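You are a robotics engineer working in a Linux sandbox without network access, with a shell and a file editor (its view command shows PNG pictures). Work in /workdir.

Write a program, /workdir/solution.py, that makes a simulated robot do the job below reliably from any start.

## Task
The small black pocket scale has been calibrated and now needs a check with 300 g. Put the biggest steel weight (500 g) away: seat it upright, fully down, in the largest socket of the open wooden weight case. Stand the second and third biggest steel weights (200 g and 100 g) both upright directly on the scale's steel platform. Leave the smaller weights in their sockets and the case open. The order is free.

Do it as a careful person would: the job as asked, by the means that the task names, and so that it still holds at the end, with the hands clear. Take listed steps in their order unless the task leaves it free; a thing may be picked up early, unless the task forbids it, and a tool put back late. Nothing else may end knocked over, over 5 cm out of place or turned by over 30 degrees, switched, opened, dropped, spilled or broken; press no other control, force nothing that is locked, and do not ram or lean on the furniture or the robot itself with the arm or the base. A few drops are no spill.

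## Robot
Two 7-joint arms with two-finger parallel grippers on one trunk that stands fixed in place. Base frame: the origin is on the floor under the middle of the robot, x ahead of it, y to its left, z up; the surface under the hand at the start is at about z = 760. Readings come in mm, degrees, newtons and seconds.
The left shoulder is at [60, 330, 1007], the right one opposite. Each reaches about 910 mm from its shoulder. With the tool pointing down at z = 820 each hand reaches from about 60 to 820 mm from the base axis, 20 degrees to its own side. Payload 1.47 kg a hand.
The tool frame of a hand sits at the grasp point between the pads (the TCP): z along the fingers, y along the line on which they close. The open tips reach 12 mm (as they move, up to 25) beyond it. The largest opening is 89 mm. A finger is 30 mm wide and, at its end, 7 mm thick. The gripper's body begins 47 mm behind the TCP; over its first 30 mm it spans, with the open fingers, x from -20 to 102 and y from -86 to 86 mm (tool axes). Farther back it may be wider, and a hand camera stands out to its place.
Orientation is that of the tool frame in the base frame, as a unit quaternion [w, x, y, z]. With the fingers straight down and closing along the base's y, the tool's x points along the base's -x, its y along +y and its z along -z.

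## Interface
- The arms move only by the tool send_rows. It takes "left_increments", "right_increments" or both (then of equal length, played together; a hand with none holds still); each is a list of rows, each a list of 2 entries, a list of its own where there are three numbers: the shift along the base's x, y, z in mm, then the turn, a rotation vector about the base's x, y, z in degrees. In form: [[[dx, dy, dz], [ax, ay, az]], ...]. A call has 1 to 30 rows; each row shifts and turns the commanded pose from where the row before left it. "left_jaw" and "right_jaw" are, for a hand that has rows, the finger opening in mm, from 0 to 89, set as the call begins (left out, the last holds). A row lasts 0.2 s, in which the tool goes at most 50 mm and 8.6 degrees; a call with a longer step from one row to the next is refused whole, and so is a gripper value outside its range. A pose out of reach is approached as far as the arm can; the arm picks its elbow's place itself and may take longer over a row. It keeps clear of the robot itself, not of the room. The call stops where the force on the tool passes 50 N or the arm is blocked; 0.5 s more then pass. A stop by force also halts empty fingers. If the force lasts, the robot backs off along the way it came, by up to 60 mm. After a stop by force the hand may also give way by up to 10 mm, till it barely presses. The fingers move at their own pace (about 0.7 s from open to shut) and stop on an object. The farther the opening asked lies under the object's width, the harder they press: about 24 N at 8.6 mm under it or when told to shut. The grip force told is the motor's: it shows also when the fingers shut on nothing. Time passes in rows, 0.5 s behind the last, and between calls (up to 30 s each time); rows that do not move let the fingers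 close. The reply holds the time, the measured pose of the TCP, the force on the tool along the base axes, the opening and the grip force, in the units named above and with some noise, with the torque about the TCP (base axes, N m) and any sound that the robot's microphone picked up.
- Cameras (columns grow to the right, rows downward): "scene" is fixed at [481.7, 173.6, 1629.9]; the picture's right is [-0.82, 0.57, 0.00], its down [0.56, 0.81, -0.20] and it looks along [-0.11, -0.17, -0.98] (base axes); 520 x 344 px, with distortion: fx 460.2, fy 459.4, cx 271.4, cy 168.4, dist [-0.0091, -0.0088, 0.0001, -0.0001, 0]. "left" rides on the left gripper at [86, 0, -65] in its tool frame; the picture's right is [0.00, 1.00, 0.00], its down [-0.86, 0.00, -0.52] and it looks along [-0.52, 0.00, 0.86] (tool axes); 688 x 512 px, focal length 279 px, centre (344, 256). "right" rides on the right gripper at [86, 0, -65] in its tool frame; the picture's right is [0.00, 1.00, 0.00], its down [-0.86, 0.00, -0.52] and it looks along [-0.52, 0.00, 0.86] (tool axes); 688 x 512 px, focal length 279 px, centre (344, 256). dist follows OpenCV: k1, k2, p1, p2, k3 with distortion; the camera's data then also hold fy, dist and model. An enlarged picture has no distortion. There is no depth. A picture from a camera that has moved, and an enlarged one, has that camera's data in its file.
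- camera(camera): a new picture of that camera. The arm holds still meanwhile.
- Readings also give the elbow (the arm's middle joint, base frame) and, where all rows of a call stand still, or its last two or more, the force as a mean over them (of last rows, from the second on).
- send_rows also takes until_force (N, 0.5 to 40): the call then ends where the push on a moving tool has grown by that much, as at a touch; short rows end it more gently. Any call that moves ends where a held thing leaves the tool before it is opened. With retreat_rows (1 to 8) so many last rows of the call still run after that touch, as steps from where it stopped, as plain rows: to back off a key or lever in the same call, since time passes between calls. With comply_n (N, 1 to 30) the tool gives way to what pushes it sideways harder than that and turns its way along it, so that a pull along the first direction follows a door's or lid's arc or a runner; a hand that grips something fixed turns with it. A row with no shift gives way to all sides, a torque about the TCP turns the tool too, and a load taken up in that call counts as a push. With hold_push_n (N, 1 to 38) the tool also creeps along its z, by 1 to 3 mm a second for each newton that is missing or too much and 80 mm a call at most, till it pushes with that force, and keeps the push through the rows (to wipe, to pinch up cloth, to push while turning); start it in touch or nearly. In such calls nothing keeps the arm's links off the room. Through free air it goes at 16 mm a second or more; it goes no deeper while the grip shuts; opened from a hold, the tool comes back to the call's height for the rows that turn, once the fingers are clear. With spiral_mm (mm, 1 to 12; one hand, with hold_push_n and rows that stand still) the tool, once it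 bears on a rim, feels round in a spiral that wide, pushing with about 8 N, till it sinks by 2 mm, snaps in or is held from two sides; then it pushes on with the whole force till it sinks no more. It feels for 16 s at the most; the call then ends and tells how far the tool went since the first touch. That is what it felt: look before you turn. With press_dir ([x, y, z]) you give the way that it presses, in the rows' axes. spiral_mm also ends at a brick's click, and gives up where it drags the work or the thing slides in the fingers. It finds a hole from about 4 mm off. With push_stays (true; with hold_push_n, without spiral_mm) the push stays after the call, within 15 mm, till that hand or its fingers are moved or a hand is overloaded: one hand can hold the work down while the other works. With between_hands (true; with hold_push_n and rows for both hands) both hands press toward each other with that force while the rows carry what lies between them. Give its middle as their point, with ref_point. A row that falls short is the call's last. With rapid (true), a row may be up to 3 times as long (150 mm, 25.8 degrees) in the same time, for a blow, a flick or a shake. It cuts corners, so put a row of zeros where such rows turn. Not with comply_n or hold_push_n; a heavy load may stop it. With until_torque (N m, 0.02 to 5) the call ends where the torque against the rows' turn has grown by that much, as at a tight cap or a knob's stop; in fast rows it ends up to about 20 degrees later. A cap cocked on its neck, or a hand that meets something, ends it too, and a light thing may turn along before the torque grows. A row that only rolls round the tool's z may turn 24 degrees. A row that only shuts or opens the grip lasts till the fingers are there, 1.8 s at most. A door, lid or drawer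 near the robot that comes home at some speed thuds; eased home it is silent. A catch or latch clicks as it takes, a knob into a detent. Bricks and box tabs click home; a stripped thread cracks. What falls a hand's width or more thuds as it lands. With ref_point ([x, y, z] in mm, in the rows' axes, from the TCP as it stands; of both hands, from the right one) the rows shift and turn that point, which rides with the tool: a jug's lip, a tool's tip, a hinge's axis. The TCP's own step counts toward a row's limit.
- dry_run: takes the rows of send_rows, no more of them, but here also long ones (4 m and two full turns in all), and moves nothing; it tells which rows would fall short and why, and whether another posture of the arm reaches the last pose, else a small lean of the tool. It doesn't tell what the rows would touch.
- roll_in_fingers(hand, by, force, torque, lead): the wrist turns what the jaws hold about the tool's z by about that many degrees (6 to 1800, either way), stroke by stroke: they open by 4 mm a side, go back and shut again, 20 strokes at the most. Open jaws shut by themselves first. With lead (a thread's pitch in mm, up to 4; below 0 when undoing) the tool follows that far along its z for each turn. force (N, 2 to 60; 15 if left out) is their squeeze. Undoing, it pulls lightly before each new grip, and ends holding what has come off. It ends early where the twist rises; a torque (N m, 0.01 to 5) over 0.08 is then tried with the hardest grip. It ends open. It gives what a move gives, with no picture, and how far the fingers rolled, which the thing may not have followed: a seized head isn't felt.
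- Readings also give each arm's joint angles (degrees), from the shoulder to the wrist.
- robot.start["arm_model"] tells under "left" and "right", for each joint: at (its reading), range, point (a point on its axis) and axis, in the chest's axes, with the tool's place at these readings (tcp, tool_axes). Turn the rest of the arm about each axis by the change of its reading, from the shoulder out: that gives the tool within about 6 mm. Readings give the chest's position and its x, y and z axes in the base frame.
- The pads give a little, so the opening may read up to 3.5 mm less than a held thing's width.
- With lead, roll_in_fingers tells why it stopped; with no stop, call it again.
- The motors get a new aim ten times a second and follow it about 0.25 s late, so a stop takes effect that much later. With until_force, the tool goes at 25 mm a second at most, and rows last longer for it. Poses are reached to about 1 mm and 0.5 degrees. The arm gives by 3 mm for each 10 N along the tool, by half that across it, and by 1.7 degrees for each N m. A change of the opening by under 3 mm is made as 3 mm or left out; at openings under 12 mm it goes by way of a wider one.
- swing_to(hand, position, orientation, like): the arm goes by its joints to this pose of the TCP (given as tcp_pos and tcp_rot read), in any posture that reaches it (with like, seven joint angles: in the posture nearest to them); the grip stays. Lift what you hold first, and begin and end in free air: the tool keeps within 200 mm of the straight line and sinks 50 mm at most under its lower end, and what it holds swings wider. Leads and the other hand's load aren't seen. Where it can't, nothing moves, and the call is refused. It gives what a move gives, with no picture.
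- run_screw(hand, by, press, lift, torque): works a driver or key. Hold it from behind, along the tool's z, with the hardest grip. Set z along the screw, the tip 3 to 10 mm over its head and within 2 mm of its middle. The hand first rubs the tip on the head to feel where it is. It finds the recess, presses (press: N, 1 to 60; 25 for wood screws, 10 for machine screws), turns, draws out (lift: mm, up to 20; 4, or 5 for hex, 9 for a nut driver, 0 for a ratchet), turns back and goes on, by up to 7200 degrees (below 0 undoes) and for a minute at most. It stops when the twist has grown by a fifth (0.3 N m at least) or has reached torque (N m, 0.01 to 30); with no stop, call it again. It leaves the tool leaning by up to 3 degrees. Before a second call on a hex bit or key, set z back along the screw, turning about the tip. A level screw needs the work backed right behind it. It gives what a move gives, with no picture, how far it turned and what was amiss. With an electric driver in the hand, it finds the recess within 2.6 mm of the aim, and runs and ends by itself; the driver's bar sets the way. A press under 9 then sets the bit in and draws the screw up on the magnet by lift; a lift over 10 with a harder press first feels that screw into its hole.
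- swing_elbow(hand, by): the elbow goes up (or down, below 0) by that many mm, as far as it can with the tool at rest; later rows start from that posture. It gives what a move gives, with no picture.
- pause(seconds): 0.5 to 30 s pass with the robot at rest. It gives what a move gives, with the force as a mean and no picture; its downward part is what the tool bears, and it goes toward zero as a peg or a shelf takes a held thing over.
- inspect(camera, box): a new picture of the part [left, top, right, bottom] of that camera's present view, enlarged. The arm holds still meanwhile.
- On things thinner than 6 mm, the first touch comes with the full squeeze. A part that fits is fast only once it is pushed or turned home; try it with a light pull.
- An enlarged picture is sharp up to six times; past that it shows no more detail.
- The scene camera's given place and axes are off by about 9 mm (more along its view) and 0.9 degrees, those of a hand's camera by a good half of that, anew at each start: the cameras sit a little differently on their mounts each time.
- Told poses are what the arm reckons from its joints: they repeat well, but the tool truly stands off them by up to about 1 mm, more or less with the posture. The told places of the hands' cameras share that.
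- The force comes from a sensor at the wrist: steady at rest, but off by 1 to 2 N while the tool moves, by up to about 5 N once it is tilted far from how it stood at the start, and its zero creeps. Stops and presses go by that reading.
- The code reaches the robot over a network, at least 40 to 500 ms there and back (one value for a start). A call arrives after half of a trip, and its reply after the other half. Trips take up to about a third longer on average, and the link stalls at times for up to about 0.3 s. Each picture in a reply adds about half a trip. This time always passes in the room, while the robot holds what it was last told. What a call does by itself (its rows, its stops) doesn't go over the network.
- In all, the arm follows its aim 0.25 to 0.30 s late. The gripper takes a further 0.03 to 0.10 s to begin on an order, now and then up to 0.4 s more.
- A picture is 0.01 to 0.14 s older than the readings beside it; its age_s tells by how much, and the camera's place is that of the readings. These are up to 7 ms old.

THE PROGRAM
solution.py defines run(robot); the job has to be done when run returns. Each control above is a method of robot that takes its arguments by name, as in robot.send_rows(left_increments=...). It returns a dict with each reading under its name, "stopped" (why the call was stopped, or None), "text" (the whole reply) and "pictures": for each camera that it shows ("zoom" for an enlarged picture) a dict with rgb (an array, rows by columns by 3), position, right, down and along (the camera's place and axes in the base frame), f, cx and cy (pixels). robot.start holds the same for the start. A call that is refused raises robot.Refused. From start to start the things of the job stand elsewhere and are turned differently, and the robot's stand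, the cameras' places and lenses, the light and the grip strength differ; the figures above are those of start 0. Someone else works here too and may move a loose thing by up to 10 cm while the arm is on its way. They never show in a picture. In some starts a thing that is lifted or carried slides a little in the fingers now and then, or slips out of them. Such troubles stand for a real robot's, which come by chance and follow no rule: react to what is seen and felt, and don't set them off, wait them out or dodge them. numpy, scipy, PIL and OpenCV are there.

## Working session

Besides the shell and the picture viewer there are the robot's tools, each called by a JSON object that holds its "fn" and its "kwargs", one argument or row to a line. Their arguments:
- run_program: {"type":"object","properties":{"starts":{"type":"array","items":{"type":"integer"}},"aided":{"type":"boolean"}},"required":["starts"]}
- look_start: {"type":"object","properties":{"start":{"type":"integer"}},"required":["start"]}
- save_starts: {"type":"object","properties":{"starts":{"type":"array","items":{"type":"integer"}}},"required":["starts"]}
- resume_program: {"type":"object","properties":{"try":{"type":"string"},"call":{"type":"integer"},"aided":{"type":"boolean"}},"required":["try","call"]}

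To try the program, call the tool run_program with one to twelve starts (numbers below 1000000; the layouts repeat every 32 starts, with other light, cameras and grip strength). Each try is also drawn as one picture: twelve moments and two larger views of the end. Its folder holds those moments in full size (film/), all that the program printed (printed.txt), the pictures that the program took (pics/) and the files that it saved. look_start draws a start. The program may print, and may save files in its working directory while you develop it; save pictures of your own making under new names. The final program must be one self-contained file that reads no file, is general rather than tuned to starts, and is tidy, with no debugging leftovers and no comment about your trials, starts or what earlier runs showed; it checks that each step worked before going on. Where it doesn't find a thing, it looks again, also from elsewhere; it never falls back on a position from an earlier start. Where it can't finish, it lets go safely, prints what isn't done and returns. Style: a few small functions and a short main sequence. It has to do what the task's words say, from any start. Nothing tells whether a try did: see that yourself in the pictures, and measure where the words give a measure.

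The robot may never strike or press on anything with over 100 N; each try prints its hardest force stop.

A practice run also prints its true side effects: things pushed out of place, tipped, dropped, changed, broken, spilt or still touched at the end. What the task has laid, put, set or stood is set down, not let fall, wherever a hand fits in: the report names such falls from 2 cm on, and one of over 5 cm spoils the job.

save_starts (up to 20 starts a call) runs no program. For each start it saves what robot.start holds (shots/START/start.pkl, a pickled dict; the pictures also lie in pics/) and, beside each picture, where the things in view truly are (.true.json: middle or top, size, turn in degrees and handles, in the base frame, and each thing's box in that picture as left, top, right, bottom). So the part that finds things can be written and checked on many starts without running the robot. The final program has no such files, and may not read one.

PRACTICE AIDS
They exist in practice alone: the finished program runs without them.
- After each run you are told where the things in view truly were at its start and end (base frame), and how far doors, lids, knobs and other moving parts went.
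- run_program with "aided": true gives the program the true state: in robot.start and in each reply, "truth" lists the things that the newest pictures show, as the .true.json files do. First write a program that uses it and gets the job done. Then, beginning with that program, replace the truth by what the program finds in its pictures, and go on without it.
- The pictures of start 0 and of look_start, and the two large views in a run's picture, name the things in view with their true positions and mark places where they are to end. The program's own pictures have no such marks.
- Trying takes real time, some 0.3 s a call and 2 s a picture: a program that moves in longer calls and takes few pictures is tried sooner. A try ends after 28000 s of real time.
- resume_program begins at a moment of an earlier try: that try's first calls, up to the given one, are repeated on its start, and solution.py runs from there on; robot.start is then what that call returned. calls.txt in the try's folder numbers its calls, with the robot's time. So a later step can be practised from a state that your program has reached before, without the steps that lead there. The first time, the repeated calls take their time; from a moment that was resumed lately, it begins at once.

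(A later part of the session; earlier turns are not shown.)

{"fn": "run_program", "kwargs": {
  "starts": [1,2,3,5,7,15,16,23,29,30],
  "aided": true
}}

```text
start 1: the program ran to its end; ended at 109 s after 89 calls; force stops 0; side effects: none; picture: runs/008_start1/film.png
truly, at the start (base frame, mm): calibration weight middle [634.0, 44.0, 814.0], turned -90.0 degrees; five hundred gram socket top [623.0, -127.0, 766.0], turned -90.0 degrees; two hundred gram weight middle [623.0, -174.0, 790.0], turned -109.0 degrees; pocket scale platform top [634.0, 44.0, 781.0], turned -90.0 degrees; hundred gram weight middle [623.0, -214.0, 788.0], turned -98.0 degrees; tare key middle [571.0, 24.0, 780.0], slid to -0.0 (shut 0.0, open 1.0); mode key middle [578.0, 24.0, 779.0], slid to -0.0 (shut 0.0, open 1.0); pocket scale middle [620.0, 44.0, 771.0], turned -90.0 degrees; case hook middle [581.0, -209.0, 775.0], turned to 70.0 degrees (shut 0.0, open 70.0); fifty gram weight middle [623.0, -248.0, 787.0], turned -87.0 degrees; twenty gram weight middle [623.0, -277.0, 787.0], turned -76.0 degrees; weight case middle [620.0, -226.0, 773.0], turned -90.0 degrees; twenty gram weight middle [623.0, -304.0, 787.0], turned -65.0 degrees; weight case lid middle [690.0, -226.0, 820.0], turned to 92.0 degrees (shut 0.0, open 92.0); ten gram weight middle [623.0, -330.0, 787.0], turned -54.0 degrees; weighing dish middle [755.0, 325.0, 771.0], turned -90.0 degrees
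truly, at the end (base frame, mm): calibration weight middle [622.0, -127.0, 799.0], turned -90.0 degrees; five hundred gram socket top [623.0, -127.0, 766.0], turned -90.0 degrees; two hundred gram weight middle [652.0, 44.0, 806.0], turned -111.0 degrees; pocket scale platform top [634.0, 44.0, 781.0], turned -90.0 degrees; hundred gram weight middle [615.0, 44.0, 801.0], turned -98.0 degrees; power key middle [584.0, 24.0, 779.0], slid to -0.0 (shut 0.0, open 1.0); mode key middle [578.0, 24.0, 779.0], slid to -0.0 (shut 0.0, open 1.0); tare key middle [571.0, 24.0, 779.0], slid to -0.0 (shut 0.0, open 1.0); pocket scale middle [620.0, 44.0, 771.0], turned -90.0 degrees; case hook middle [581.0, -209.0, 775.0], turned to 70.0 degrees (shut 0.0, open 70.0); weight case lid middle [690.0, -226.0, 820.0], turned to 92.0 degrees (shut 0.0, open 92.0); weight case middle [620.0, -226.0, 773.0], turned -90.0 degrees; fifty gram weight middle [623.0, -248.0, 787.0], turned -87.0 degrees; woven mat middle [880.0, 30.0, 761.0], its own corners [[715.0, 260.0, 761.0], [715.0, -200.0, 761.0], [1045.0, -200.0, 761.0], [1045.0, 260.0, 761.0]], 100% lying open; twenty gram weight middle [623.0, -277.0, 787.0], turned -76.0 degrees; weighing dish middle [755.0, 325.0, 771.0], turned -90.0 degrees
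truly, parts that move: tare key slides from 0 (shut) to 1 (open) mm: -0 at the start, -0 to -0 on the way, -0 at the end; mode key slides from 0 (shut) to 1 (open) mm: -0 at the start, -0 to -0 on the way, -0 at the end; case hook turns from 0 (shut) to 70 (open) degrees: 70 at the start, 70 to 70 on the way, 70 at the end; weight case lid turns from 0 (shut) to 92 (open) degrees: 92 at the start, 92 to 92 on the way, 92 at the end; power key slides from 0 (shut) to 1 (open) mm: -0 at the start, -0 to -0 on the way, -0 at the end; tester slider slides from 0 (shut) to 20 (open) mm: 0 at the start, 0 to 0 on the way, 0 at the end; right work table drawer slides from 0 (shut) to 661 (open) mm: 0 at the start, 0 to 0 on the way, 0 at the end

start 2: the program ran to its end; ended at 99 s after 89 calls; force stops 0; side effects: none; picture: runs/008_start2/film.png
truly, at the start (base frame, mm): calibration weight middle [684.0, 58.0, 814.0], turned -90.0 degrees; five hundred gram socket top [673.0, -113.0, 766.0], turned -90.0 degrees; two hundred gram weight middle [673.0, -160.0, 790.0], turned -109.0 degrees; pocket scale platform top [684.0, 58.0, 781.0], turned -90.0 degrees; hundred gram weight middle [673.0, -200.0, 788.0], turned -98.0 degrees; case hook middle [631.0, -195.0, 775.0], turned to 70.0 degrees (shut 0.0, open 70.0); fifty gram weight middle [673.0, -234.0, 787.0], turned -87.0 degrees
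truly, at the end (base frame, mm): calibration weight middle [673.0, -113.0, 799.0], turned -90.0 degrees; five hundred gram socket top [673.0, -113.0, 766.0], turned -90.0 degrees; two hundred gram weight middle [702.0, 58.0, 806.0], turned -110.0 degrees; pocket scale platform top [684.0, 58.0, 781.0], turned -90.0 degrees; hundred gram weight middle [665.0, 59.0, 801.0], turned -98.0 degrees; power key middle [634.0, 38.0, 779.0], slid to -0.0 (shut 0.0, open 1.0); mode key middle [628.0, 38.0, 779.0], slid to -0.0 (shut 0.0, open 1.0); tare key middle [621.0, 38.0, 779.0], slid to -0.0 (shut 0.0, open 1.0); pocket scale middle [670.0, 58.0, 771.0], turned -90.0 degrees; case hook middle [631.0, -195.0, 775.0], turned to 70.0 degrees (shut 0.0, open 70.0); weight case lid middle [740.0, -212.0, 820.0], turned to 92.0 degrees (shut 0.0, open 92.0); weight case middle [670.0, -212.0, 773.0], turned -90.0 degrees; fifty gram weight middle [673.0, -234.0, 787.0], turned -87.0 degrees; woven mat middle [930.0, 80.0, 761.0], its own corners [[765.0, 310.0, 761.0], [765.0, -150.0, 761.0], [1095.0, -150.0, 761.0], [1095.0, 310.0, 761.0]], 100% lying open; twenty gram weight middle [673.0, -263.0, 787.0], turned -76.0 degrees; tester slider middle [794.0, -237.0, 777.0], slid to 0.0 (shut 0.0, open 20.0)
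truly, parts that move: case hook turns from 0 (shut) to 70 (open) degrees: 70 at the start, 70 to 70 on the way, 70 at the end; weight case lid turns from 0 (shut) to 92 (open) degrees: 92 at the start, 92 to 92 on the way, 92 at the end; tester slider slides from 0 (shut) to 20 (open) mm: 0 at the start, 0 to 0 on the way, 0 at the end; tare key slides from 0 (shut) to 1 (open) mm: -0 at the start, -0 to -0 on the way, -0 at the end; mode key slides from 0 (shut) to 1 (open) mm: -0 at the start, -0 to -0 on the way, -0 at the end; power key slides from 0 (shut) to 1 (open) mm: -0 at the start, -0 to -0 on the way, -0 at the end; right work table drawer slides from 0 (shut) to 661 (open) mm: 0 at the start, 0 to 0 on the way, 0 at the end

start 3: the program ran to its end; ended at 107 s after 89 calls; force stops 0; side effects: none; picture: runs/008_start3/film.png
truly, at the start (base frame, mm): calibration weight middle [452.0, 100.0, 814.0], turned -90.0 degrees; five hundred gram socket top [441.0, -71.0, 766.0], turned -90.0 degrees; two hundred gram weight middle [441.0, -118.0, 790.0], turned -109.0 degrees; pocket scale platform top [452.0, 100.0, 781.0], turned -90.0 degrees; hundred gram weight middle [441.0, -157.0, 788.0], turned -98.0 degrees; weight case lid middle [509.0, -170.0, 820.0], turned to 92.0 degrees (shut 0.0, open 92.0); fifty gram weight middle [441.0, -191.0, 787.0], turned -87.0 degrees; case hook middle [399.0, -153.0, 775.0], turned to 70.0 degrees (shut 0.0, open 70.0); twenty gram weight middle [441.0, -221.0, 787.0], turned -76.0 degrees; twenty gram weight middle [441.0, -248.0, 787.0], turned -65.0 degrees; weight case middle [438.0, -170.0, 773.0], turned -90.0 degrees; tare key middle [389.0, 80.0, 779.0], slid to -0.0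 (shut 0.0, open 1.0); mode key middle [396.0, 80.0, 779.0], slid to -0.0 (shut 0.0, open 1.0); power key middle [402.0, 80.0, 779.0], slid to -0.0 (shut 0.0, open 1.0); ten gram weight middle [441.0, -274.0, 787.0], turned -54.0 degrees; pocket scale middle [438.0, 100.0, 771.0], turned -90.0 degrees
truly, at the end (base frame, mm): calibration weight middle [442.0, -71.0, 799.0], turned -90.0 degrees; five hundred gram socket top [441.0, -71.0, 766.0], turned -90.0 degrees; two hundred gram weight middle [470.0, 101.0, 806.0], turned -110.0 degrees; pocket scale platform top [452.0, 100.0, 781.0], turned -90.0 degrees; hundred gram weight middle [432.0, 100.0, 801.0], turned -98.0 degrees; power key middle [402.0, 80.0, 779.0], slid to -0.0 (shut 0.0, open 1.0); mode key middle [396.0, 80.0, 779.0], slid to -0.0 (shut 0.0, open 1.0); tare key middle [389.0, 80.0, 779.0], slid to -0.0 (shut 0.0, open 1.0); pocket scale middle [438.0, 100.0, 771.0], turned -90.0 degrees; case hook middle [399.0, -153.0, 775.0], turned to 70.0 degrees (shut 0.0, open 70.0); weight case lid middle [509.0, -170.0, 820.0], turned to 92.0 degrees (shut 0.0, open 92.0); weight case middle [438.0, -170.0, 773.0], turned -90.0 degrees; fifty gram weight middle [441.0, -192.0, 787.0], turned -87.0 degrees; twenty gram weight middle [441.0, -221.0, 787.0], turned -76.0 degrees; twenty gram weight middle [441.0, -248.0, 787.0], turned -65.0 degrees; ten gram weight middle [441.0, -274.0, 787.0], turned -54.0 degrees
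truly, parts that move: weight case lid turns from 0 (shut) to 92 (open) degrees: 92 at the start, 92 to 92 on the way, 92 at the end; case hook turns from 0 (shut) to 70 (open) degrees: 70 at the start, 70 to 70 on the way, 70 at the end; tare key slides from 0 (shut) to 1 (open) mm: -0 at the start, -0 to -0 on the way, -0 at the end; mode key slides from 0 (shut) to 1 (open) mm: -0 at the start, -0 to -0 on the way, -0 at the end; power key slides from 0 (shut) to 1 (open) mm: -0 at the start, -0 to -0 on the way, -0 at the end; tester slider slides from 0 (shut) to 20 (open) mm: 0 at the start, 0 to 0 on the way, 0 at the end

start 5: the program ran to its end; ended at 113 s after 89 calls; force stops 0; side effects: none; picture: runs/008_start5/film.png
truly, at the start (base frame, mm): calibration weight middle [634.0, -14.0, 814.0], turned -90.0 degrees; five hundred gram socket top [623.0, -185.0, 766.0], turned -90.0 degrees; two hundred gram weight middle [623.0, -232.0, 790.0], turned -109.0 degrees; pocket scale platform top [634.0, -14.0, 781.0], turned -90.0 degrees; hundred gram weight middle [623.0, -272.0, 788.0], turned -98.0 degrees; case hook middle [581.0, -267.0, 775.0], turned to 70.0 degrees (shut 0.0, open 70.0); fifty gram weight middle [623.0, -306.0, 787.0], turned -87.0 degrees; tare key middle [571.0, -34.0, 779.0], slid to -0.0 (shut 0.0, open 1.0); weight case middle [620.0, -284.0, 773.0], turned -90.0 degrees; twenty gram weight middle [623.0, -335.0, 787.0], turned -76.0 degrees; mode key middle [578.0, -34.0, 780.0], slid to -0.0 (shut 0.0, open 1.0); power key middle [584.0, -34.0, 780.0], slid to -0.0 (shut 0.0, open 1.0); weight case lid middle [690.0, -284.0, 820.0], turned to 92.0 degrees (shut 0.0, open 92.0); twenty gram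 weight middle [623.0, -362.0, 787.0], turned -65.0 degrees; ten gram weight middle [623.0, -388.0, 787.0], turned -54.0 degrees; pocket scale middle [620.0, -14.0, 771.0], turned -90.0 degrees
truly, at the end (base frame, mm): calibration weight middle [623.0, -185.0, 799.0], turned -90.0 degrees; five hundred gram socket top [623.0, -185.0, 766.0], turned -90.0 degrees; two hundred gram weight middle [652.0, -15.0, 806.0], turned -108.0 degrees; pocket scale platform top [634.0, -14.0, 781.0], turned -90.0 degrees; hundred gram weight middle [615.0, -14.0, 801.0], turned -98.0 degrees; power key middle [584.0, -34.0, 779.0], slid to -0.0 (shut 0.0, open 1.0); mode key middle [578.0, -34.0, 779.0], slid to -0.0 (shut 0.0, open 1.0); tare key middle [571.0, -34.0, 779.0], slid to -0.0 (shut 0.0, open 1.0); pocket scale middle [620.0, -14.0, 771.0], turned -90.0 degrees; case hook middle [581.0, -267.0, 775.0], turned to 70.0 degrees (shut 0.0, open 70.0); weight case lid middle [690.0, -284.0, 820.0], turned to 92.0 degrees (shut 0.0, open 92.0); weight case middle [620.0, -284.0, 773.0], turned -90.0 degrees; fifty gram weight middle [623.0, -306.0, 787.0], turned -87.0 degrees; twenty gram weight middle [623.0, -335.0, 787.0], turned -76.0 degrees; woven mat middle [880.0, 80.0, 761.0], its own corners [[715.0, 310.0, 761.0], [715.0, -150.0, 761.0], [1045.0, -150.0, 761.0], [1045.0, 310.0, 761.0]], 100% lying open; battery tester middle [766.0, -270.0, 770.0], turned -90.0 degrees
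truly, parts that move: case hook turns from 0 (shut) to 70 (open) degrees: 70 at the start, 70 to 70 on the way, 70 at the end; tare key slides from 0 (shut) to 1 (open) mm: -0 at the start, -0 to -0 on the way, -0 at the end; mode key slides from 0 (shut) to 1 (open) mm: -0 at the start, -0 to -0 on the way, -0 at the end; power key slides from 0 (shut) to 1 (open) mm: -0 at the start, -0 to -0 on the way, -0 at the end; weight case lid turns from 0 (shut) to 92 (open) degrees: 92 at the start, 92 to 92 on the way, 92 at the end; right work table drawer slides from 0 (shut) to 661 (open) mm: 0 at the start, 0 to 0 on the way, 0 at the end

start 7: the program ran to its end; ended at 102 s after 89 calls; force stops 0; side effects: none; picture: runs/008_start7/film.png
truly, at the start (base frame, mm): calibration weight middle [584.0, 324.0, 814.0], turned -90.0 degrees; five hundred gram socket top [573.0, 153.0, 766.0], turned -90.0 degrees; two hundred gram weight middle [573.0, 106.0, 790.0], turned -109.0 degrees; pocket scale platform top [584.0, 324.0, 781.0], turned -90.0 degrees; hundred gram weight middle [573.0, 67.0, 788.0], turned -98.0 degrees; twenty gram weight middle [573.0, 3.0, 787.0], turned -76.0 degrees; twenty gram weight middle [573.0, -24.0, 787.0], turned -65.0 degrees; fifty gram weight middle [573.0, 33.0, 787.0], turned -87.0 degrees; weight case lid middle [641.0, 54.0, 820.0], turned to 92.0 degrees (shut 0.0, open 92.0); ten gram weight middle [573.0, -50.0, 787.0], turned -54.0 degrees; case hook middle [531.0, 71.0, 775.0], turned to 70.0 degrees (shut 0.0, open 70.0); weight case middle [570.0, 54.0, 773.0], turned -90.0 degrees; tester slider middle [695.0, -187.0, 777.0], slid to 0.0 (shut 0.0, open 20.0)
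truly, at the end (base frame, mm): calibration weight middle [572.0, 154.0, 799.0], turned -89.0 degrees; five hundred gram socket top [573.0, 153.0, 766.0], turned -90.0 degrees; two hundred gram weight middle [602.0, 324.0, 806.0], turned -110.0 degrees; pocket scale platform top [584.0, 324.0, 781.0], turned -90.0 degrees; hundred gram weight middle [565.0, 324.0, 801.0], turned -98.0 degrees; mode key middle [528.0, 304.0, 779.0], slid to -0.0 (shut 0.0, open 1.0); power key middle [534.0, 304.0, 779.0], slid to -0.0 (shut 0.0, open 1.0); tare key middle [521.0, 304.0, 779.0], slid to -0.0 (shut 0.0, open 1.0); pocket scale middle [570.0, 324.0, 771.0], turned -90.0 degrees; weighing dish middle [705.0, 425.0, 771.0], turned -90.0 degrees; case hook middle [531.0, 71.0, 775.0], turned to 70.0 degrees (shut 0.0, open 70.0); weight case lid middle [640.0, 54.0, 820.0], turned to 92.0 degrees (shut 0.0, open 92.0); weight case middle [570.0, 54.0, 773.0], turned -90.0 degrees; fifty gram weight middle [573.0, 33.0, 787.0], turned -87.0 degrees; small weighing dish middle [800.0, 425.0, 768.0], turned -90.0 degrees; twenty gram weight middle [573.0, 3.0, 787.0], turned -76.0 degrees
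truly, parts that move: weight case lid turns from 0 (shut) to 92 (open) degrees: 92 at the start, 92 to 92 on the way, 92 at the end; case hook turns from 0 (shut) to 70 (open) degrees: 70 at the start, 70 to 70 on the way, 70 at the end; tester slider slides from 0 (shut) to 20 (open) mm: 0 at the start, 0 to 0 on the way, 0 at the end; tare key slides from 0 (shut) to 1 (open) mm: -0 at the start, -0 to -0 on the way, -0 at the end; mode key slides from 0 (shut) to 1 (open) mm: -0 at the start, -0 to -0 on the way, -0 at the end; power key slides from 0 (shut) to 1 (open) mm: -0 at the start, -0 to -0 on the way, -0 at the end

start 15: the program ran to its end; ended at 42 s after 34 calls; force stops 0; side effects: none; picture: runs/008_start15/film.png
truly, at the start (base frame, mm): calibration weight middle [417.0, 150.0, 814.0], turned -90.0 degrees; five hundred gram socket top [406.0, -21.0, 766.0], turned -90.0 degrees; two hundred gram weight middle [406.0, -68.0, 790.0], turned -109.0 degrees; pocket scale platform top [417.0, 150.0, 781.0], turned -90.0 degrees; hundred gram weight middle [406.0, -107.0, 788.0], turned -98.0 degrees; weight case lid middle [474.0, -120.0, 820.0], turned to 92.0 degrees (shut 0.0, open 92.0); fifty gram weight middle [406.0, -142.0, 787.0], turned -87.0 degrees; twenty gram weight middle [406.0, -171.0, 787.0], turned -76.0 degrees; twenty gram weight middle [406.0, -198.0, 787.0], turned -65.0 degrees; ten gram weight middle [406.0, -224.0, 787.0], turned -54.0 degrees; weight case middle [403.0, -120.0, 773.0], turned -90.0 degrees; case hook middle [364.0, -103.0, 775.0], turned to 70.0 degrees (shut 0.0, open 70.0); power key middle [367.0, 130.0, 780.0], slid to -0.0 (shut 0.0, open 1.0); mode key middle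 [361.0, 130.0, 779.0], slid to -0.0 (shut 0.0, open 1.0); tare key middle [354.0, 130.0, 779.0], slid to -0.0 (shut 0.0, open 1.0); pocket scale middle [403.0, 150.0, 771.0], turned -90.0 degrees
truly, at the end (base frame, mm): calibration weight middle [409.0, 80.0, 779.0], turned 0.0 degrees; five hundred gram socket top [406.0, -21.0, 766.0], turned -90.0 degrees; two hundred gram weight middle [406.0, -68.0, 790.0], turned -109.0 degrees; pocket scale platform top [417.0, 157.0, 781.0], turned -90.0 degrees; hundred gram weight middle [406.0, -108.0, 788.0], turned -98.0 degrees; weight case lid middle [474.0, -120.0, 820.0], turned to 92.0 degrees (shut 0.0, open 92.0); case hook middle [364.0, -103.0, 775.0], turned to 70.0 degrees (shut 0.0, open 70.0); weight case middle [403.0, -120.0, 773.0], turned -90.0 degrees; fifty gram weight middle [406.0, -142.0, 787.0], turned -87.0 degrees; twenty gram weight middle [406.0, -171.0, 787.0], turned -76.0 degrees; power key middle [367.0, 137.0, 779.0], slid to -0.0 (shut 0.0, open 1.0); mode key middle [361.0, 137.0, 779.0], slid to -0.0 (shut 0.0, open 1.0); tare key middle [354.0, 137.0, 779.0], slid to -0.0 (shut 0.0, open 1.0); twenty gram weight middle [406.0, -198.0, 787.0], turned -65.0 degrees; pocket scale middle [403.0, 157.0, 771.0], turned -90.0 degrees; ten gram weight middle [406.0, -224.0, 787.0], turned -54.0 degrees
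truly, parts that move: weight case lid turns from 0 (shut) to 92 (open) degrees: 92 at the start, 92 to 92 on the way, 92 at the end; case hook turns from 0 (shut) to 70 (open) degrees: 70 at the start, 70 to 70 on the way, 70 at the end; power key slides from 0 (shut) to 1 (open) mm: -0 at the start, -0 to -0 on the way, -0 at the end; mode key slides from 0 (shut) to 1 (open) mm: -0 at the start, -0 to -0 on the way, -0 at the end; tare key slides from 0 (shut) to 1 (open) mm: -0 at the start, -0 to -0 on the way, -0 at the end

start 16: the program ran to its end; ended at 139 s after 89 calls; force stops 0; side effects: none; picture: runs/008_start16/film.png
truly, at the start (base frame, mm): calibration weight middle [684.0, 80.0, 814.0], turned -90.0 degrees; five hundred gram socket top [673.0, -91.0, 766.0], turned -90.0 degrees; two hundred gram weight middle [673.0, -138.0, 790.0], turned -109.0 degrees; pocket scale platform top [684.0, 80.0, 781.0], turned -90.0 degrees; hundred gram weight middle [673.0, -177.0, 788.0], turned -98.0 degrees; pocket scale middle [670.0, 80.0, 771.0], turned -90.0 degrees
truly, at the end (base frame, mm): calibration weight middle [673.0, -90.0, 799.0], turned -90.0 degrees; five hundred gram socket top [673.0, -91.0, 766.0], turned -90.0 degrees; two hundred gram weight middle [702.0, 81.0, 806.0], turned -108.0 degrees; pocket scale platform top [684.0, 80.0, 781.0], turned -90.0 degrees; hundred gram weight middle [666.0, 79.0, 801.0], turned -100.0 degrees; mode key middle [628.0, 60.0, 779.0], slid to -0.0 (shut 0.0, open 1.0); power key middle [634.0, 60.0, 779.0], slid to -0.0 (shut 0.0, open 1.0); tare key middle [621.0, 60.0, 779.0], slid to -0.0 (shut 0.0, open 1.0); pocket scale middle [670.0, 80.0, 771.0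], turned -90.0 degrees; case hook middle [631.0, -173.0, 775.0], turned to 70.0 degrees (shut 0.0, open 70.0); weighing dish middle [805.0, 275.0, 771.0], turned -90.0 degrees; weight case lid middle [741.0, -190.0, 820.0], turned to 92.0 degrees (shut 0.0, open 92.0); weight case middle [670.0, -190.0, 773.0], turned -90.0 degrees; fifty gram weight middle [673.0, -211.0, 787.0], turned -87.0 degrees; twenty gram weight middle [673.0, -241.0, 787.0], turned -76.0 degrees; woven mat middle [930.0, -20.0, 761.0], its own corners [[765.0, 210.0, 761.0], [765.0, -250.0, 761.0], [1095.0, -250.0, 761.0], [1095.0, 210.0, 761.0]], 100% lying open
truly, parts that move: case hook turns from 0 (shut) to 70 (open) degrees: 70 at the start, 70 to 70 on the way, 70 at the end; weight case lid turns from 0 (shut) to 92 (open) degrees: 92 at the start, 92 to 92 on the way, 92 at the end; tare key slides from 0 (shut) to 1 (open) mm: -0 at the start, -0 to -0 on the way, -0 at the end; mode key slides from 0 (shut) to 1 (open) mm: -0 at the start, -0 to -0 on the way, -0 at the end; power key slides from 0 (shut) to 1 (open) mm: -0 at the start, -0 to -0 on the way, -0 at the end; right work table drawer slides from 0 (shut) to 661 (open) mm: 0 at the start, 0 to 0 on the way, 0 at the end

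start 23: the program crashed; ended at 27 s after 25 calls; force stops 0; side effects: none; picture: runs/008_start23/film.png
truly, at the start (base frame, mm): calibration weight middle [684.0, 265.0, 814.0], turned -90.0 degrees; five hundred gram socket top [673.0, 94.0, 766.0], turned -90.0 degrees; two hundred gram weight middle [673.0, 47.0, 790.0], turned -109.0 degrees; pocket scale platform top [684.0, 265.0, 781.0], turned -90.0 degrees; hundred gram weight middle [673.0, 8.0, 788.0], turned -98.0 degrees; mode key middle [628.0, 245.0, 779.0], slid to -0.0 (shut 0.0, open 1.0); pocket scale middle [670.0, 265.0, 771.0], turned -90.0 degrees; case hook middle [631.0, 12.0, 775.0], turned to 70.0 degrees (shut 0.0, open 70.0); twenty gram weight middle [673.0, -83.0, 787.0], turned -65.0 degrees; ten gram weight middle [673.0, -109.0, 787.0], turned -54.0 degrees; twenty gram weight middle [673.0, -56.0, 787.0], turned -76.0 degrees
truly, at the end (base frame, mm): calibration weight middle [684.0, 265.0, 814.0], turned -90.0 degrees; five hundred gram socket top [673.0, 94.0, 766.0], turned -90.0 degrees; two hundred gram weight middle [673.0, 47.0, 790.0], turned -109.0 degrees; pocket scale platform top [684.0, 265.0, 781.0], turned -90.0 degrees; hundred gram weight middle [673.0, 8.0, 788.0], turned -98.0 degrees; power key middle [634.0, 245.0, 780.0], slid to -0.0 (shut 0.0, open 1.0); mode key middle [628.0, 245.0, 779.0], slid to -0.0 (shut 0.0, open 1.0); tare key middle [621.0, 245.0, 779.0], slid to -0.0 (shut 0.0, open 1.0); weight case lid middle [741.0, -5.0, 820.0], turned to 92.0 degrees (shut 0.0, open 92.0); pocket scale middle [670.0, 265.0, 771.0], turned -90.0 degrees; case hook middle [631.0, 12.0, 775.0], turned to 70.0 degrees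 (shut 0.0, open 70.0); weight case middle [670.0, -5.0, 773.0], turned -90.0 degrees; fifty gram weight middle [673.0, -26.0, 787.0], turned -87.0 degrees; twenty gram weight middle [673.0, -56.0, 787.0], turned -76.0 degrees; twenty gram weight middle [673.0, -83.0, 787.0], turned -65.0 degrees; ten gram weight middle [673.0, -109.0, 787.0], turned -54.0 degrees
truly, parts that move: mode key slides from 0 (shut) to 1 (open) mm: -0 at the start, -0 to -0 on the way, -0 at the end; case hook turns from 0 (shut) to 70 (open) degrees: 70 at the start, 70 to 70 on the way, 70 at the end; weight case lid turns from 0 (shut) to 92 (open) degrees: 92 at the start, 92 to 92 on the way, 92 at the end; tare key slides from 0 (shut) to 1 (open) mm: -0 at the start, -0 to -0 on the way, -0 at the end; power key slides from 0 (shut) to 1 (open) mm: -0 at the start, -0 to -0 on the way, -0 at the end; tester slider slides from 0 (shut) to 20 (open) mm: 0 at the start, 0 to 0 on the way, 0 at the end
Traceback (most recent call last):
  File "solution.py", line 31, in run
    try: job(robot)
         ~~~^^^^^^^
  File "solution.py", line 71, in job
    h.go(tcp(T[name]['c'],foot+grip),R,step=3,tag='down',until_force=5); upd(h.r)
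    ~~~~^^^^^^^^^^^^^^^^^^^^^^^^^^^^^^^^^^^^^^^^^^^^^^^^^^^^^^^^^^^^^^^
  File "solution.py", line 26, in go
    r=s.rows([[list(d/n),list(a/n)]]*n,jaw,tag,**kw)
  File "solution.py", line 20, in rows
    s.r=r=s.robot.send_rows(**kw)
          ~~~~~~~~~~~~~~~~~^^^^^^
Refused: the rows must be a list of 1 to 30 entries

start 29: the program ran to its end; ended at 129 s after 89 calls; force stops 0; side effects: none; picture: runs/008_start29/film.png
truly, at the start (base frame, mm): calibration weight middle [584.0, 352.0, 814.0], turned -90.0 degrees; five hundred gram socket top [573.0, 181.0, 766.0], turned -90.0 degrees; two hundred gram weight middle [573.0, 134.0, 790.0], turned -109.0 degrees; pocket scale platform top [584.0, 352.0, 781.0], turned -90.0 degrees; hundred gram weight middle [573.0, 95.0, 788.0], turned -98.0 degrees; tare key middle [521.0, 332.0, 779.0], slid to -0.0 (shut 0.0, open 1.0); mode key middle [528.0, 332.0, 779.0], slid to -0.0 (shut 0.0, open 1.0); power key middle [534.0, 332.0, 779.0], slid to -0.0 (shut 0.0, open 1.0); pocket scale middle [570.0, 352.0, 771.0], turned -90.0 degrees; ten gram weight middle [573.0, -22.0, 787.0], turned -54.0 degrees; twenty gram weight middle [573.0, 4.0, 787.0], turned -65.0 degrees; twenty gram weight middle [573.0, 31.0, 787.0], turned -76.0 degrees; fifty gram weight middle [573.0, 61.0, 787.0], turned -87.0 degrees; case hook middle [531.0, 99.0, 775.0], turned to 70.0 degrees (shut 0.0, open 70.0); weight case lid middle [641.0, 82.0, 820.0], turned to 92.0 degrees (shut 0.0, open 92.0); weight case middle [570.0, 82.0, 773.0], turned -90.0 degrees
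truly, at the end (base frame, mm): calibration weight middle [572.0, 180.0, 799.0], turned -90.0 degrees; five hundred gram socket top [573.0, 181.0, 766.0], turned -90.0 degrees; two hundred gram weight middle [602.0, 351.0, 806.0], turned -109.0 degrees; pocket scale platform top [584.0, 352.0, 781.0], turned -90.0 degrees; hundred gram weight middle [565.0, 352.0, 801.0], turned -98.0 degrees; mode key middle [528.0, 332.0, 779.0], slid to -0.0 (shut 0.0, open 1.0); power key middle [534.0, 332.0, 779.0], slid to -0.0 (shut 0.0, open 1.0); tare key middle [521.0, 332.0, 779.0], slid to -0.0 (shut 0.0, open 1.0); pocket scale middle [570.0, 352.0, 771.0], turned -90.0 degrees; weighing dish middle [705.0, 425.0, 771.0], turned -90.0 degrees; case hook middle [531.0, 100.0, 775.0], turned to 70.0 degrees (shut 0.0, open 70.0); weight case lid middle [640.0, 82.0, 820.0], turned to 92.0 degrees (shut 0.0, open 92.0); weight case middle [570.0, 82.0, 773.0], turned -90.0 degrees; small weighing dish middle [800.0, 425.0, 768.0], turned -90.0 degrees; fifty gram weight middle [573.0, 61.0, 787.0], turned -87.0 degrees; twenty gram weight middle [573.0, 31.0, 787.0], turned -76.0 degrees
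truly, parts that move: tare key slides from 0 (shut) to 1 (open) mm: -0 at the start, -0 to -0 on the way, -0 at the end; mode key slides from 0 (shut) to 1 (open) mm: -0 at the start, -0 to -0 on the way, -0 at the end; power key slides from 0 (shut) to 1 (open) mm: -0 at the start, -0 to -0 on the way, -0 at the end; case hook turns from 0 (shut) to 70 (open) degrees: 70 at the start, 70 to 70 on the way, 70 at the end; weight case lid turns from 0 (shut) to 92 (open) degrees: 92 at the start, 92 to 92 on the way, 92 at the end

start 30: the program ran to its end; ended at 31 s after 31 calls; force stops 0; side effects: none; picture: runs/008_start30/film.png
truly, at the start (base frame, mm): calibration weight middle [534.0, 139.0, 814.0], turned -90.0 degrees; five hundred gram socket top [523.0, -32.0, 766.0], turned -90.0 degrees; two hundred gram weight middle [523.0, -79.0, 790.0], turned -109.0 degrees; pocket scale platform top [534.0, 139.0, 781.0], turned -90.0 degrees; hundred gram weight middle [523.0, -119.0, 788.0], turned -98.0 degrees; tare key middle [471.0, 119.0, 779.0], slid to -0.0 (shut 0.0, open 1.0); mode key middle [478.0, 119.0, 780.0], slid to -0.0 (shut 0.0, open 1.0); power key middle [484.0, 119.0, 780.0], slid to -0.0 (shut 0.0, open 1.0); pocket scale middle [520.0, 139.0, 771.0], turned -90.0 degrees; case hook middle [481.0, -114.0, 775.0], turned to 70.0 degrees (shut 0.0, open 70.0); fifty gram weight middle [523.0, -153.0, 787.0], turned -87.0 degrees; weight case lid middle [590.0, -131.0, 820.0], turned to 92.0 degrees (shut 0.0, open 92.0); twenty gram weight middle [523.0, -182.0, 787.0], turned -76.0 degrees; weight case middle [520.0, -131.0, 773.0], turned -90.0 degrees; twenty gram weight middle [523.0, -209.0, 787.0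], turned -65.0 degrees; ten gram weight middle [523.0, -235.0, 787.0], turned -54.0 degrees
truly, at the end (base frame, mm): calibration weight middle [535.0, 139.0, 814.0], turned -90.0 degrees; five hundred gram socket top [523.0, -32.0, 766.0], turned -90.0 degrees; two hundred gram weight middle [523.0, -79.0, 790.0], turned -109.0 degrees; pocket scale platform top [534.0, 139.0, 781.0], turned -90.0 degrees; hundred gram weight middle [523.0, -119.0, 788.0], turned -98.0 degrees; pocket scale middle [520.0, 139.0, 771.0], turned -90.0 degrees; power key middle [484.0, 119.0, 779.0], slid to -0.0 (shut 0.0, open 1.0); mode key middle [478.0, 119.0, 779.0], slid to -0.0 (shut 0.0, open 1.0); tare key middle [471.0, 119.0, 779.0], slid to -0.0 (shut 0.0, open 1.0); woven mat middle [780.0, 130.0, 761.0], its own corners [[615.0, 360.0, 761.0], [615.0, -100.0, 761.0], [945.0, -100.0, 761.0], [945.0, 360.0, 761.0]], 100% lying open; case hook middle [481.0, -114.0, 775.0], turned to 70.0 degrees (shut 0.0, open 70.0); weight case lid middle [590.0, -131.0, 820.0], turned to 92.0 degrees (shut 0.0, open 92.0); weight case middle [520.0, -131.0, 773.0], turned -90.0 degrees; fifty gram weight middle [523.0, -153.0, 787.0], turned -87.0 degrees; weighing dish middle [655.0, 425.0, 771.0], turned -90.0 degrees; twenty gram weight middle [523.0, -182.0, 787.0], turned -76.0 degrees
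truly, parts that move: tare key slides from 0 (shut) to 1 (open) mm: -0 at the start, -0 to -0 on the way, -0 at the end; mode key slides from 0 (shut) to 1 (open) mm: -0 at the start, -0 to -0 on the way, -0 at the end; power key slides from 0 (shut) to 1 (open) mm: -0 at the start, -0 to -0 on the way, -0 at the end; case hook turns from 0 (shut) to 70 (open) degrees: 70 at the start, 70 to 70 on the way, 70 at the end; weight case lid turns from 0 (shut) to 92 (open) degrees: 92 at the start, 92 to 92 on the way, 92 at the end; tester slider slides from 0 (shut) to 20 (open) mm: 0 at the start, 0 to 0 on the way, 0 at the end
```

```bash
cd /workdir/runs; ls 008_start15; for s in 15 30; do echo == $s; tail -n 9 008_start$s/log.txt | cut -c1-230; done; echo == 23; tail -n 12 008_start23/log.txt | cut -c1-150; for s in 1 2 3 5 7 16 29; do echo == $s; grep -E "^(left|right)|SHORT" 008_start$s/log.txt | cut -c1-100; grep -E "down +st" 008_start$s/log.txt | cut -c1-40;  done
```

```text
calls.txt
film
film.png
log.txt
pics
printed.txt
shots.pkl
solution.py
== 15
  36.3 lift     None [412.1 150.1 887. ] F [-0.3  0.2 -4.1] T [-0.03 -0.01 -0.01] w 38.0 20.8 j7 -127.0 []
  37.7 still    None [412.1 150.2 886.5] F [-0.4  0.1 -4.1] T [-0.01 -0.02 -0.01] w 38.0 20.6 j7 -127.1 []
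     moved calibration weight [416.0, 151.0, 858.0] -90.0 0
  40.1 carry    stopped in row 7 (left hand): the held thing left the tool; the commanded pose is now the  [402.5 -21.9 885.9] F [-0.6 -0.3  0.7] T [ 0.05 -0.06  0.02] w 0.0 16.4 j7 -119.0 []
  41.5 still    None [402.5 -21.9 885.8] F [-0.2 -0.3  0.8] T [ 0.04 -0.01  0.01] w 0.0 17.0 j7 -119.0 []
     moved calibration weight [409.0, 80.0, 779.0] 0.0 90
     moved pocket scale platform [417.0, 157.0, 781.0] -90.0 None
     moved pocket scale [403.0, 157.0, 771.0] -90.0 0
LOST
== 30
  19.2 calib    None [427.5  10.1 939. ] F [-0.4  0.4 -0.1] T [-0.05 -0.03  0.01] w 88.7 0.1 j7 -124.9 []
  20.9 over     None [500.5 139.6 925. ] F [0.2 0.2 0. ] T [-0.06  0.05  0.02] w 70.1 0.2 j7 -145.7 []
  22.0 near     None [530.3 138.4 897.1] F [ 0.5  0.1 -0.1] T [-0.05  0.09  0.02] w 53.9 0.0 j7 -149.5 []
  23.5 near     None [530.4 139.  880. ] F [-0.2  0.   0.1] T [-0.02  0.01  0.02] w 53.9 0.1 j7 -150.4 []
  26.8 down     None [529.8 139.2 841.8] F [0.2 0.  0. ] T [0.   0.08 0.03] w 53.9 0.1 j7 -153.8 []
  28.4 grip     None [529.8 139.1 841.9] F [0.1 0.2 0.6] T [0.01 0.06 0.03] w 38.1 28.1 j7 -153.8 []
  29.8 lift     stopped in row 4 (left hand): the held thing left the tool; the commanded pose is now the  [530.1 139.4 886.1] F [-0.2  0.5 -0.1] T [-0.07  0.02 -0.01] w 6.8 2.9 j7 -151.5 []
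  31.0 still    None [530.1 139.4 886.1] F [0.  0.4 0. ] T [-0.06  0.05  0.  ] w 0.0 22.9 j7 -151.5 []
LOST
== 23
  11.4 calib    None [620.3 140.1 955.1] F [-0.1  0.1  0.3] T [-0.02 -0.02 -0.01] w 88.8 0.1 j7 -117.5 []
  14.4 calib    None [616.7 207.9 958.8] F [-0.9 -0.1  1.5] T [ 0.07 -0.11  0.04] w 88.8 0.0 j7 -175.0 []
  17.3 calib    None [ 458.9  -16.1 1027.3] F [-0.3 -0.3 -1.6] T [ 0.12 -0.13  0.  ] w 88.8 0.1 j7 -89.7 []
  20.7 calib    None [672.6 137.7 904.6] F [-0.5  1.7  0. ] T [-0.2  -0.09  0.05] w 88.8 0.1 j7 -158.0 []
  22.1 calib    None [666.3 136.5 908.7] F [0.3 0.2 0.7] T [ 0.    0.01 -0.01] w 88.8 0.1 j7 -162.1 []
SHORT [578.09934148 136.5        939.47325917]
  23.9 over     None [666.4 137.3 908.2] F [ 0.1  0.  -0.3] T [0.   0.04 0.  ] w 69.9 0.1 j7 -162.3 []
SHORT [650.11771432 265.         924.8416492 ]
  25.6 near     None [667.4 138.4 908.7] F [ 0.1 -0.1  0.1] T [ 0.01  0.02 -0.01] w 54.0 0.1 j7 -162.2 []
SHORT [680.11771432 265.         896.8416492 ]
  26.8 near     None [669.1 139.3 908.7] F [ 0.5 -0.1  0. ] T [ 0.01  0.07 -0.01] w 54.0 0.0 j7 -162.1 []
SHORT [680.11771432 265.         879.8416492 ]
== 1
right 15 {'left': np.float64(678.7505497859934), 'right': np.float64(575.9083321689352)}
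SHORT [ 619.1 -127.   821.7]
SHORT [ 618.4 -126.7  895.8]
== 2
right 15 {'left': np.float64(703.9383096037628), 'right': np.float64(624.3275441865267)}
SHORT [674.60153056 -71.         904.95638341]
SHORT [ 668.7 -112.6  822.4]
SHORT [ 669.  -112.2  896.4]
== 3
right 15 {'left': np.float64(522.3164110289524), 'right': np.float64(483.5186342866691)}
== 5
right 15 {'left': np.float64(721.5665506682194), 'right': np.float64(544.4596534999176)}
SHORT [ 619.7 -184.7  822.5]
SHORT [ 620.2 -184.4  896.9]
== 7
left 15 {'left': np.float64(466.4285905491384), 'right': np.float64(738.2726512300377)}
SHORT [520.73392928 198.69038165 955.        ]
SHORT [ 358.74509553   42.01904858 1027.16125079]
SHORT [569.1 153.4 823.9]
SHORT [568.5 154.1 897.6]
== 16
right 20 {'left': np.float64(673.0657105966944), 'right': np.float64(619.9293217698405)}
SHORT [674.60153056 -48.5        904.95638341]
== 29
left 15 {'left': np.float64(453.419871225354), 'right': np.float64(760.9273056075458)}
SHORT [520.73392928 226.69038165 955.        ]
SHORT [ 358.74509553   70.01904858 1027.16125079]
SHORT [568.7 179.9 823.7]
SHORT [568.5 179.2 897.4]
```

```bash
cd /workdir; cat > dev/data.py <<'E'
import pickle,cv2,numpy as np,glob
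def load(d):
    S=pickle.load(open(f'/workdir/runs/{d}/shots.pkl','rb'))
    for s in S: s['rgb']=cv2.imdecode(s['png'],1)
    return S
def mont(ims,cols,out='/workdir/dev/m.png',scale=1):
    ims=[cv2.resize(i,None,fx=scale,fy=scale,interpolation=cv2.INTER_AREA if scale<1 else cv2.INTER_CUBIC) for i in ims]
    w=max(i.shape[1] for i in ims);h=max(i.shape[0] for i in ims)
    W=np.zeros((h*((len(ims)+cols-1)//cols),w*cols,3),np.uint8)
    for k,i in enumerate(ims):
        if i.ndim==2: i=np.dstack([i]*3)
        W[(k//cols)*h:(k//cols)*h+i.shape[0],(k%cols)*w:(k%cols)*w+i.shape[1]]=i
    cv2.imwrite(out,W[...,::-1])
E
cd dev; python3 -c "
from data import *
S=load('008_start1'); g=lambda S,t:[s['rgb'] for s in S if s['tag']==t][0]
S2=load('008_start15')
mont([g(S,t)[60:440,150:540] for t in 'near38 lift38 carry38 lower38 near28 carry28 near22 carry22 lower22 end'.split()]+[g(S2,'carry38')[60:440,298:688],g(S2,'lost')[:,65:455]],4)
"
```

```text
(no output)
```

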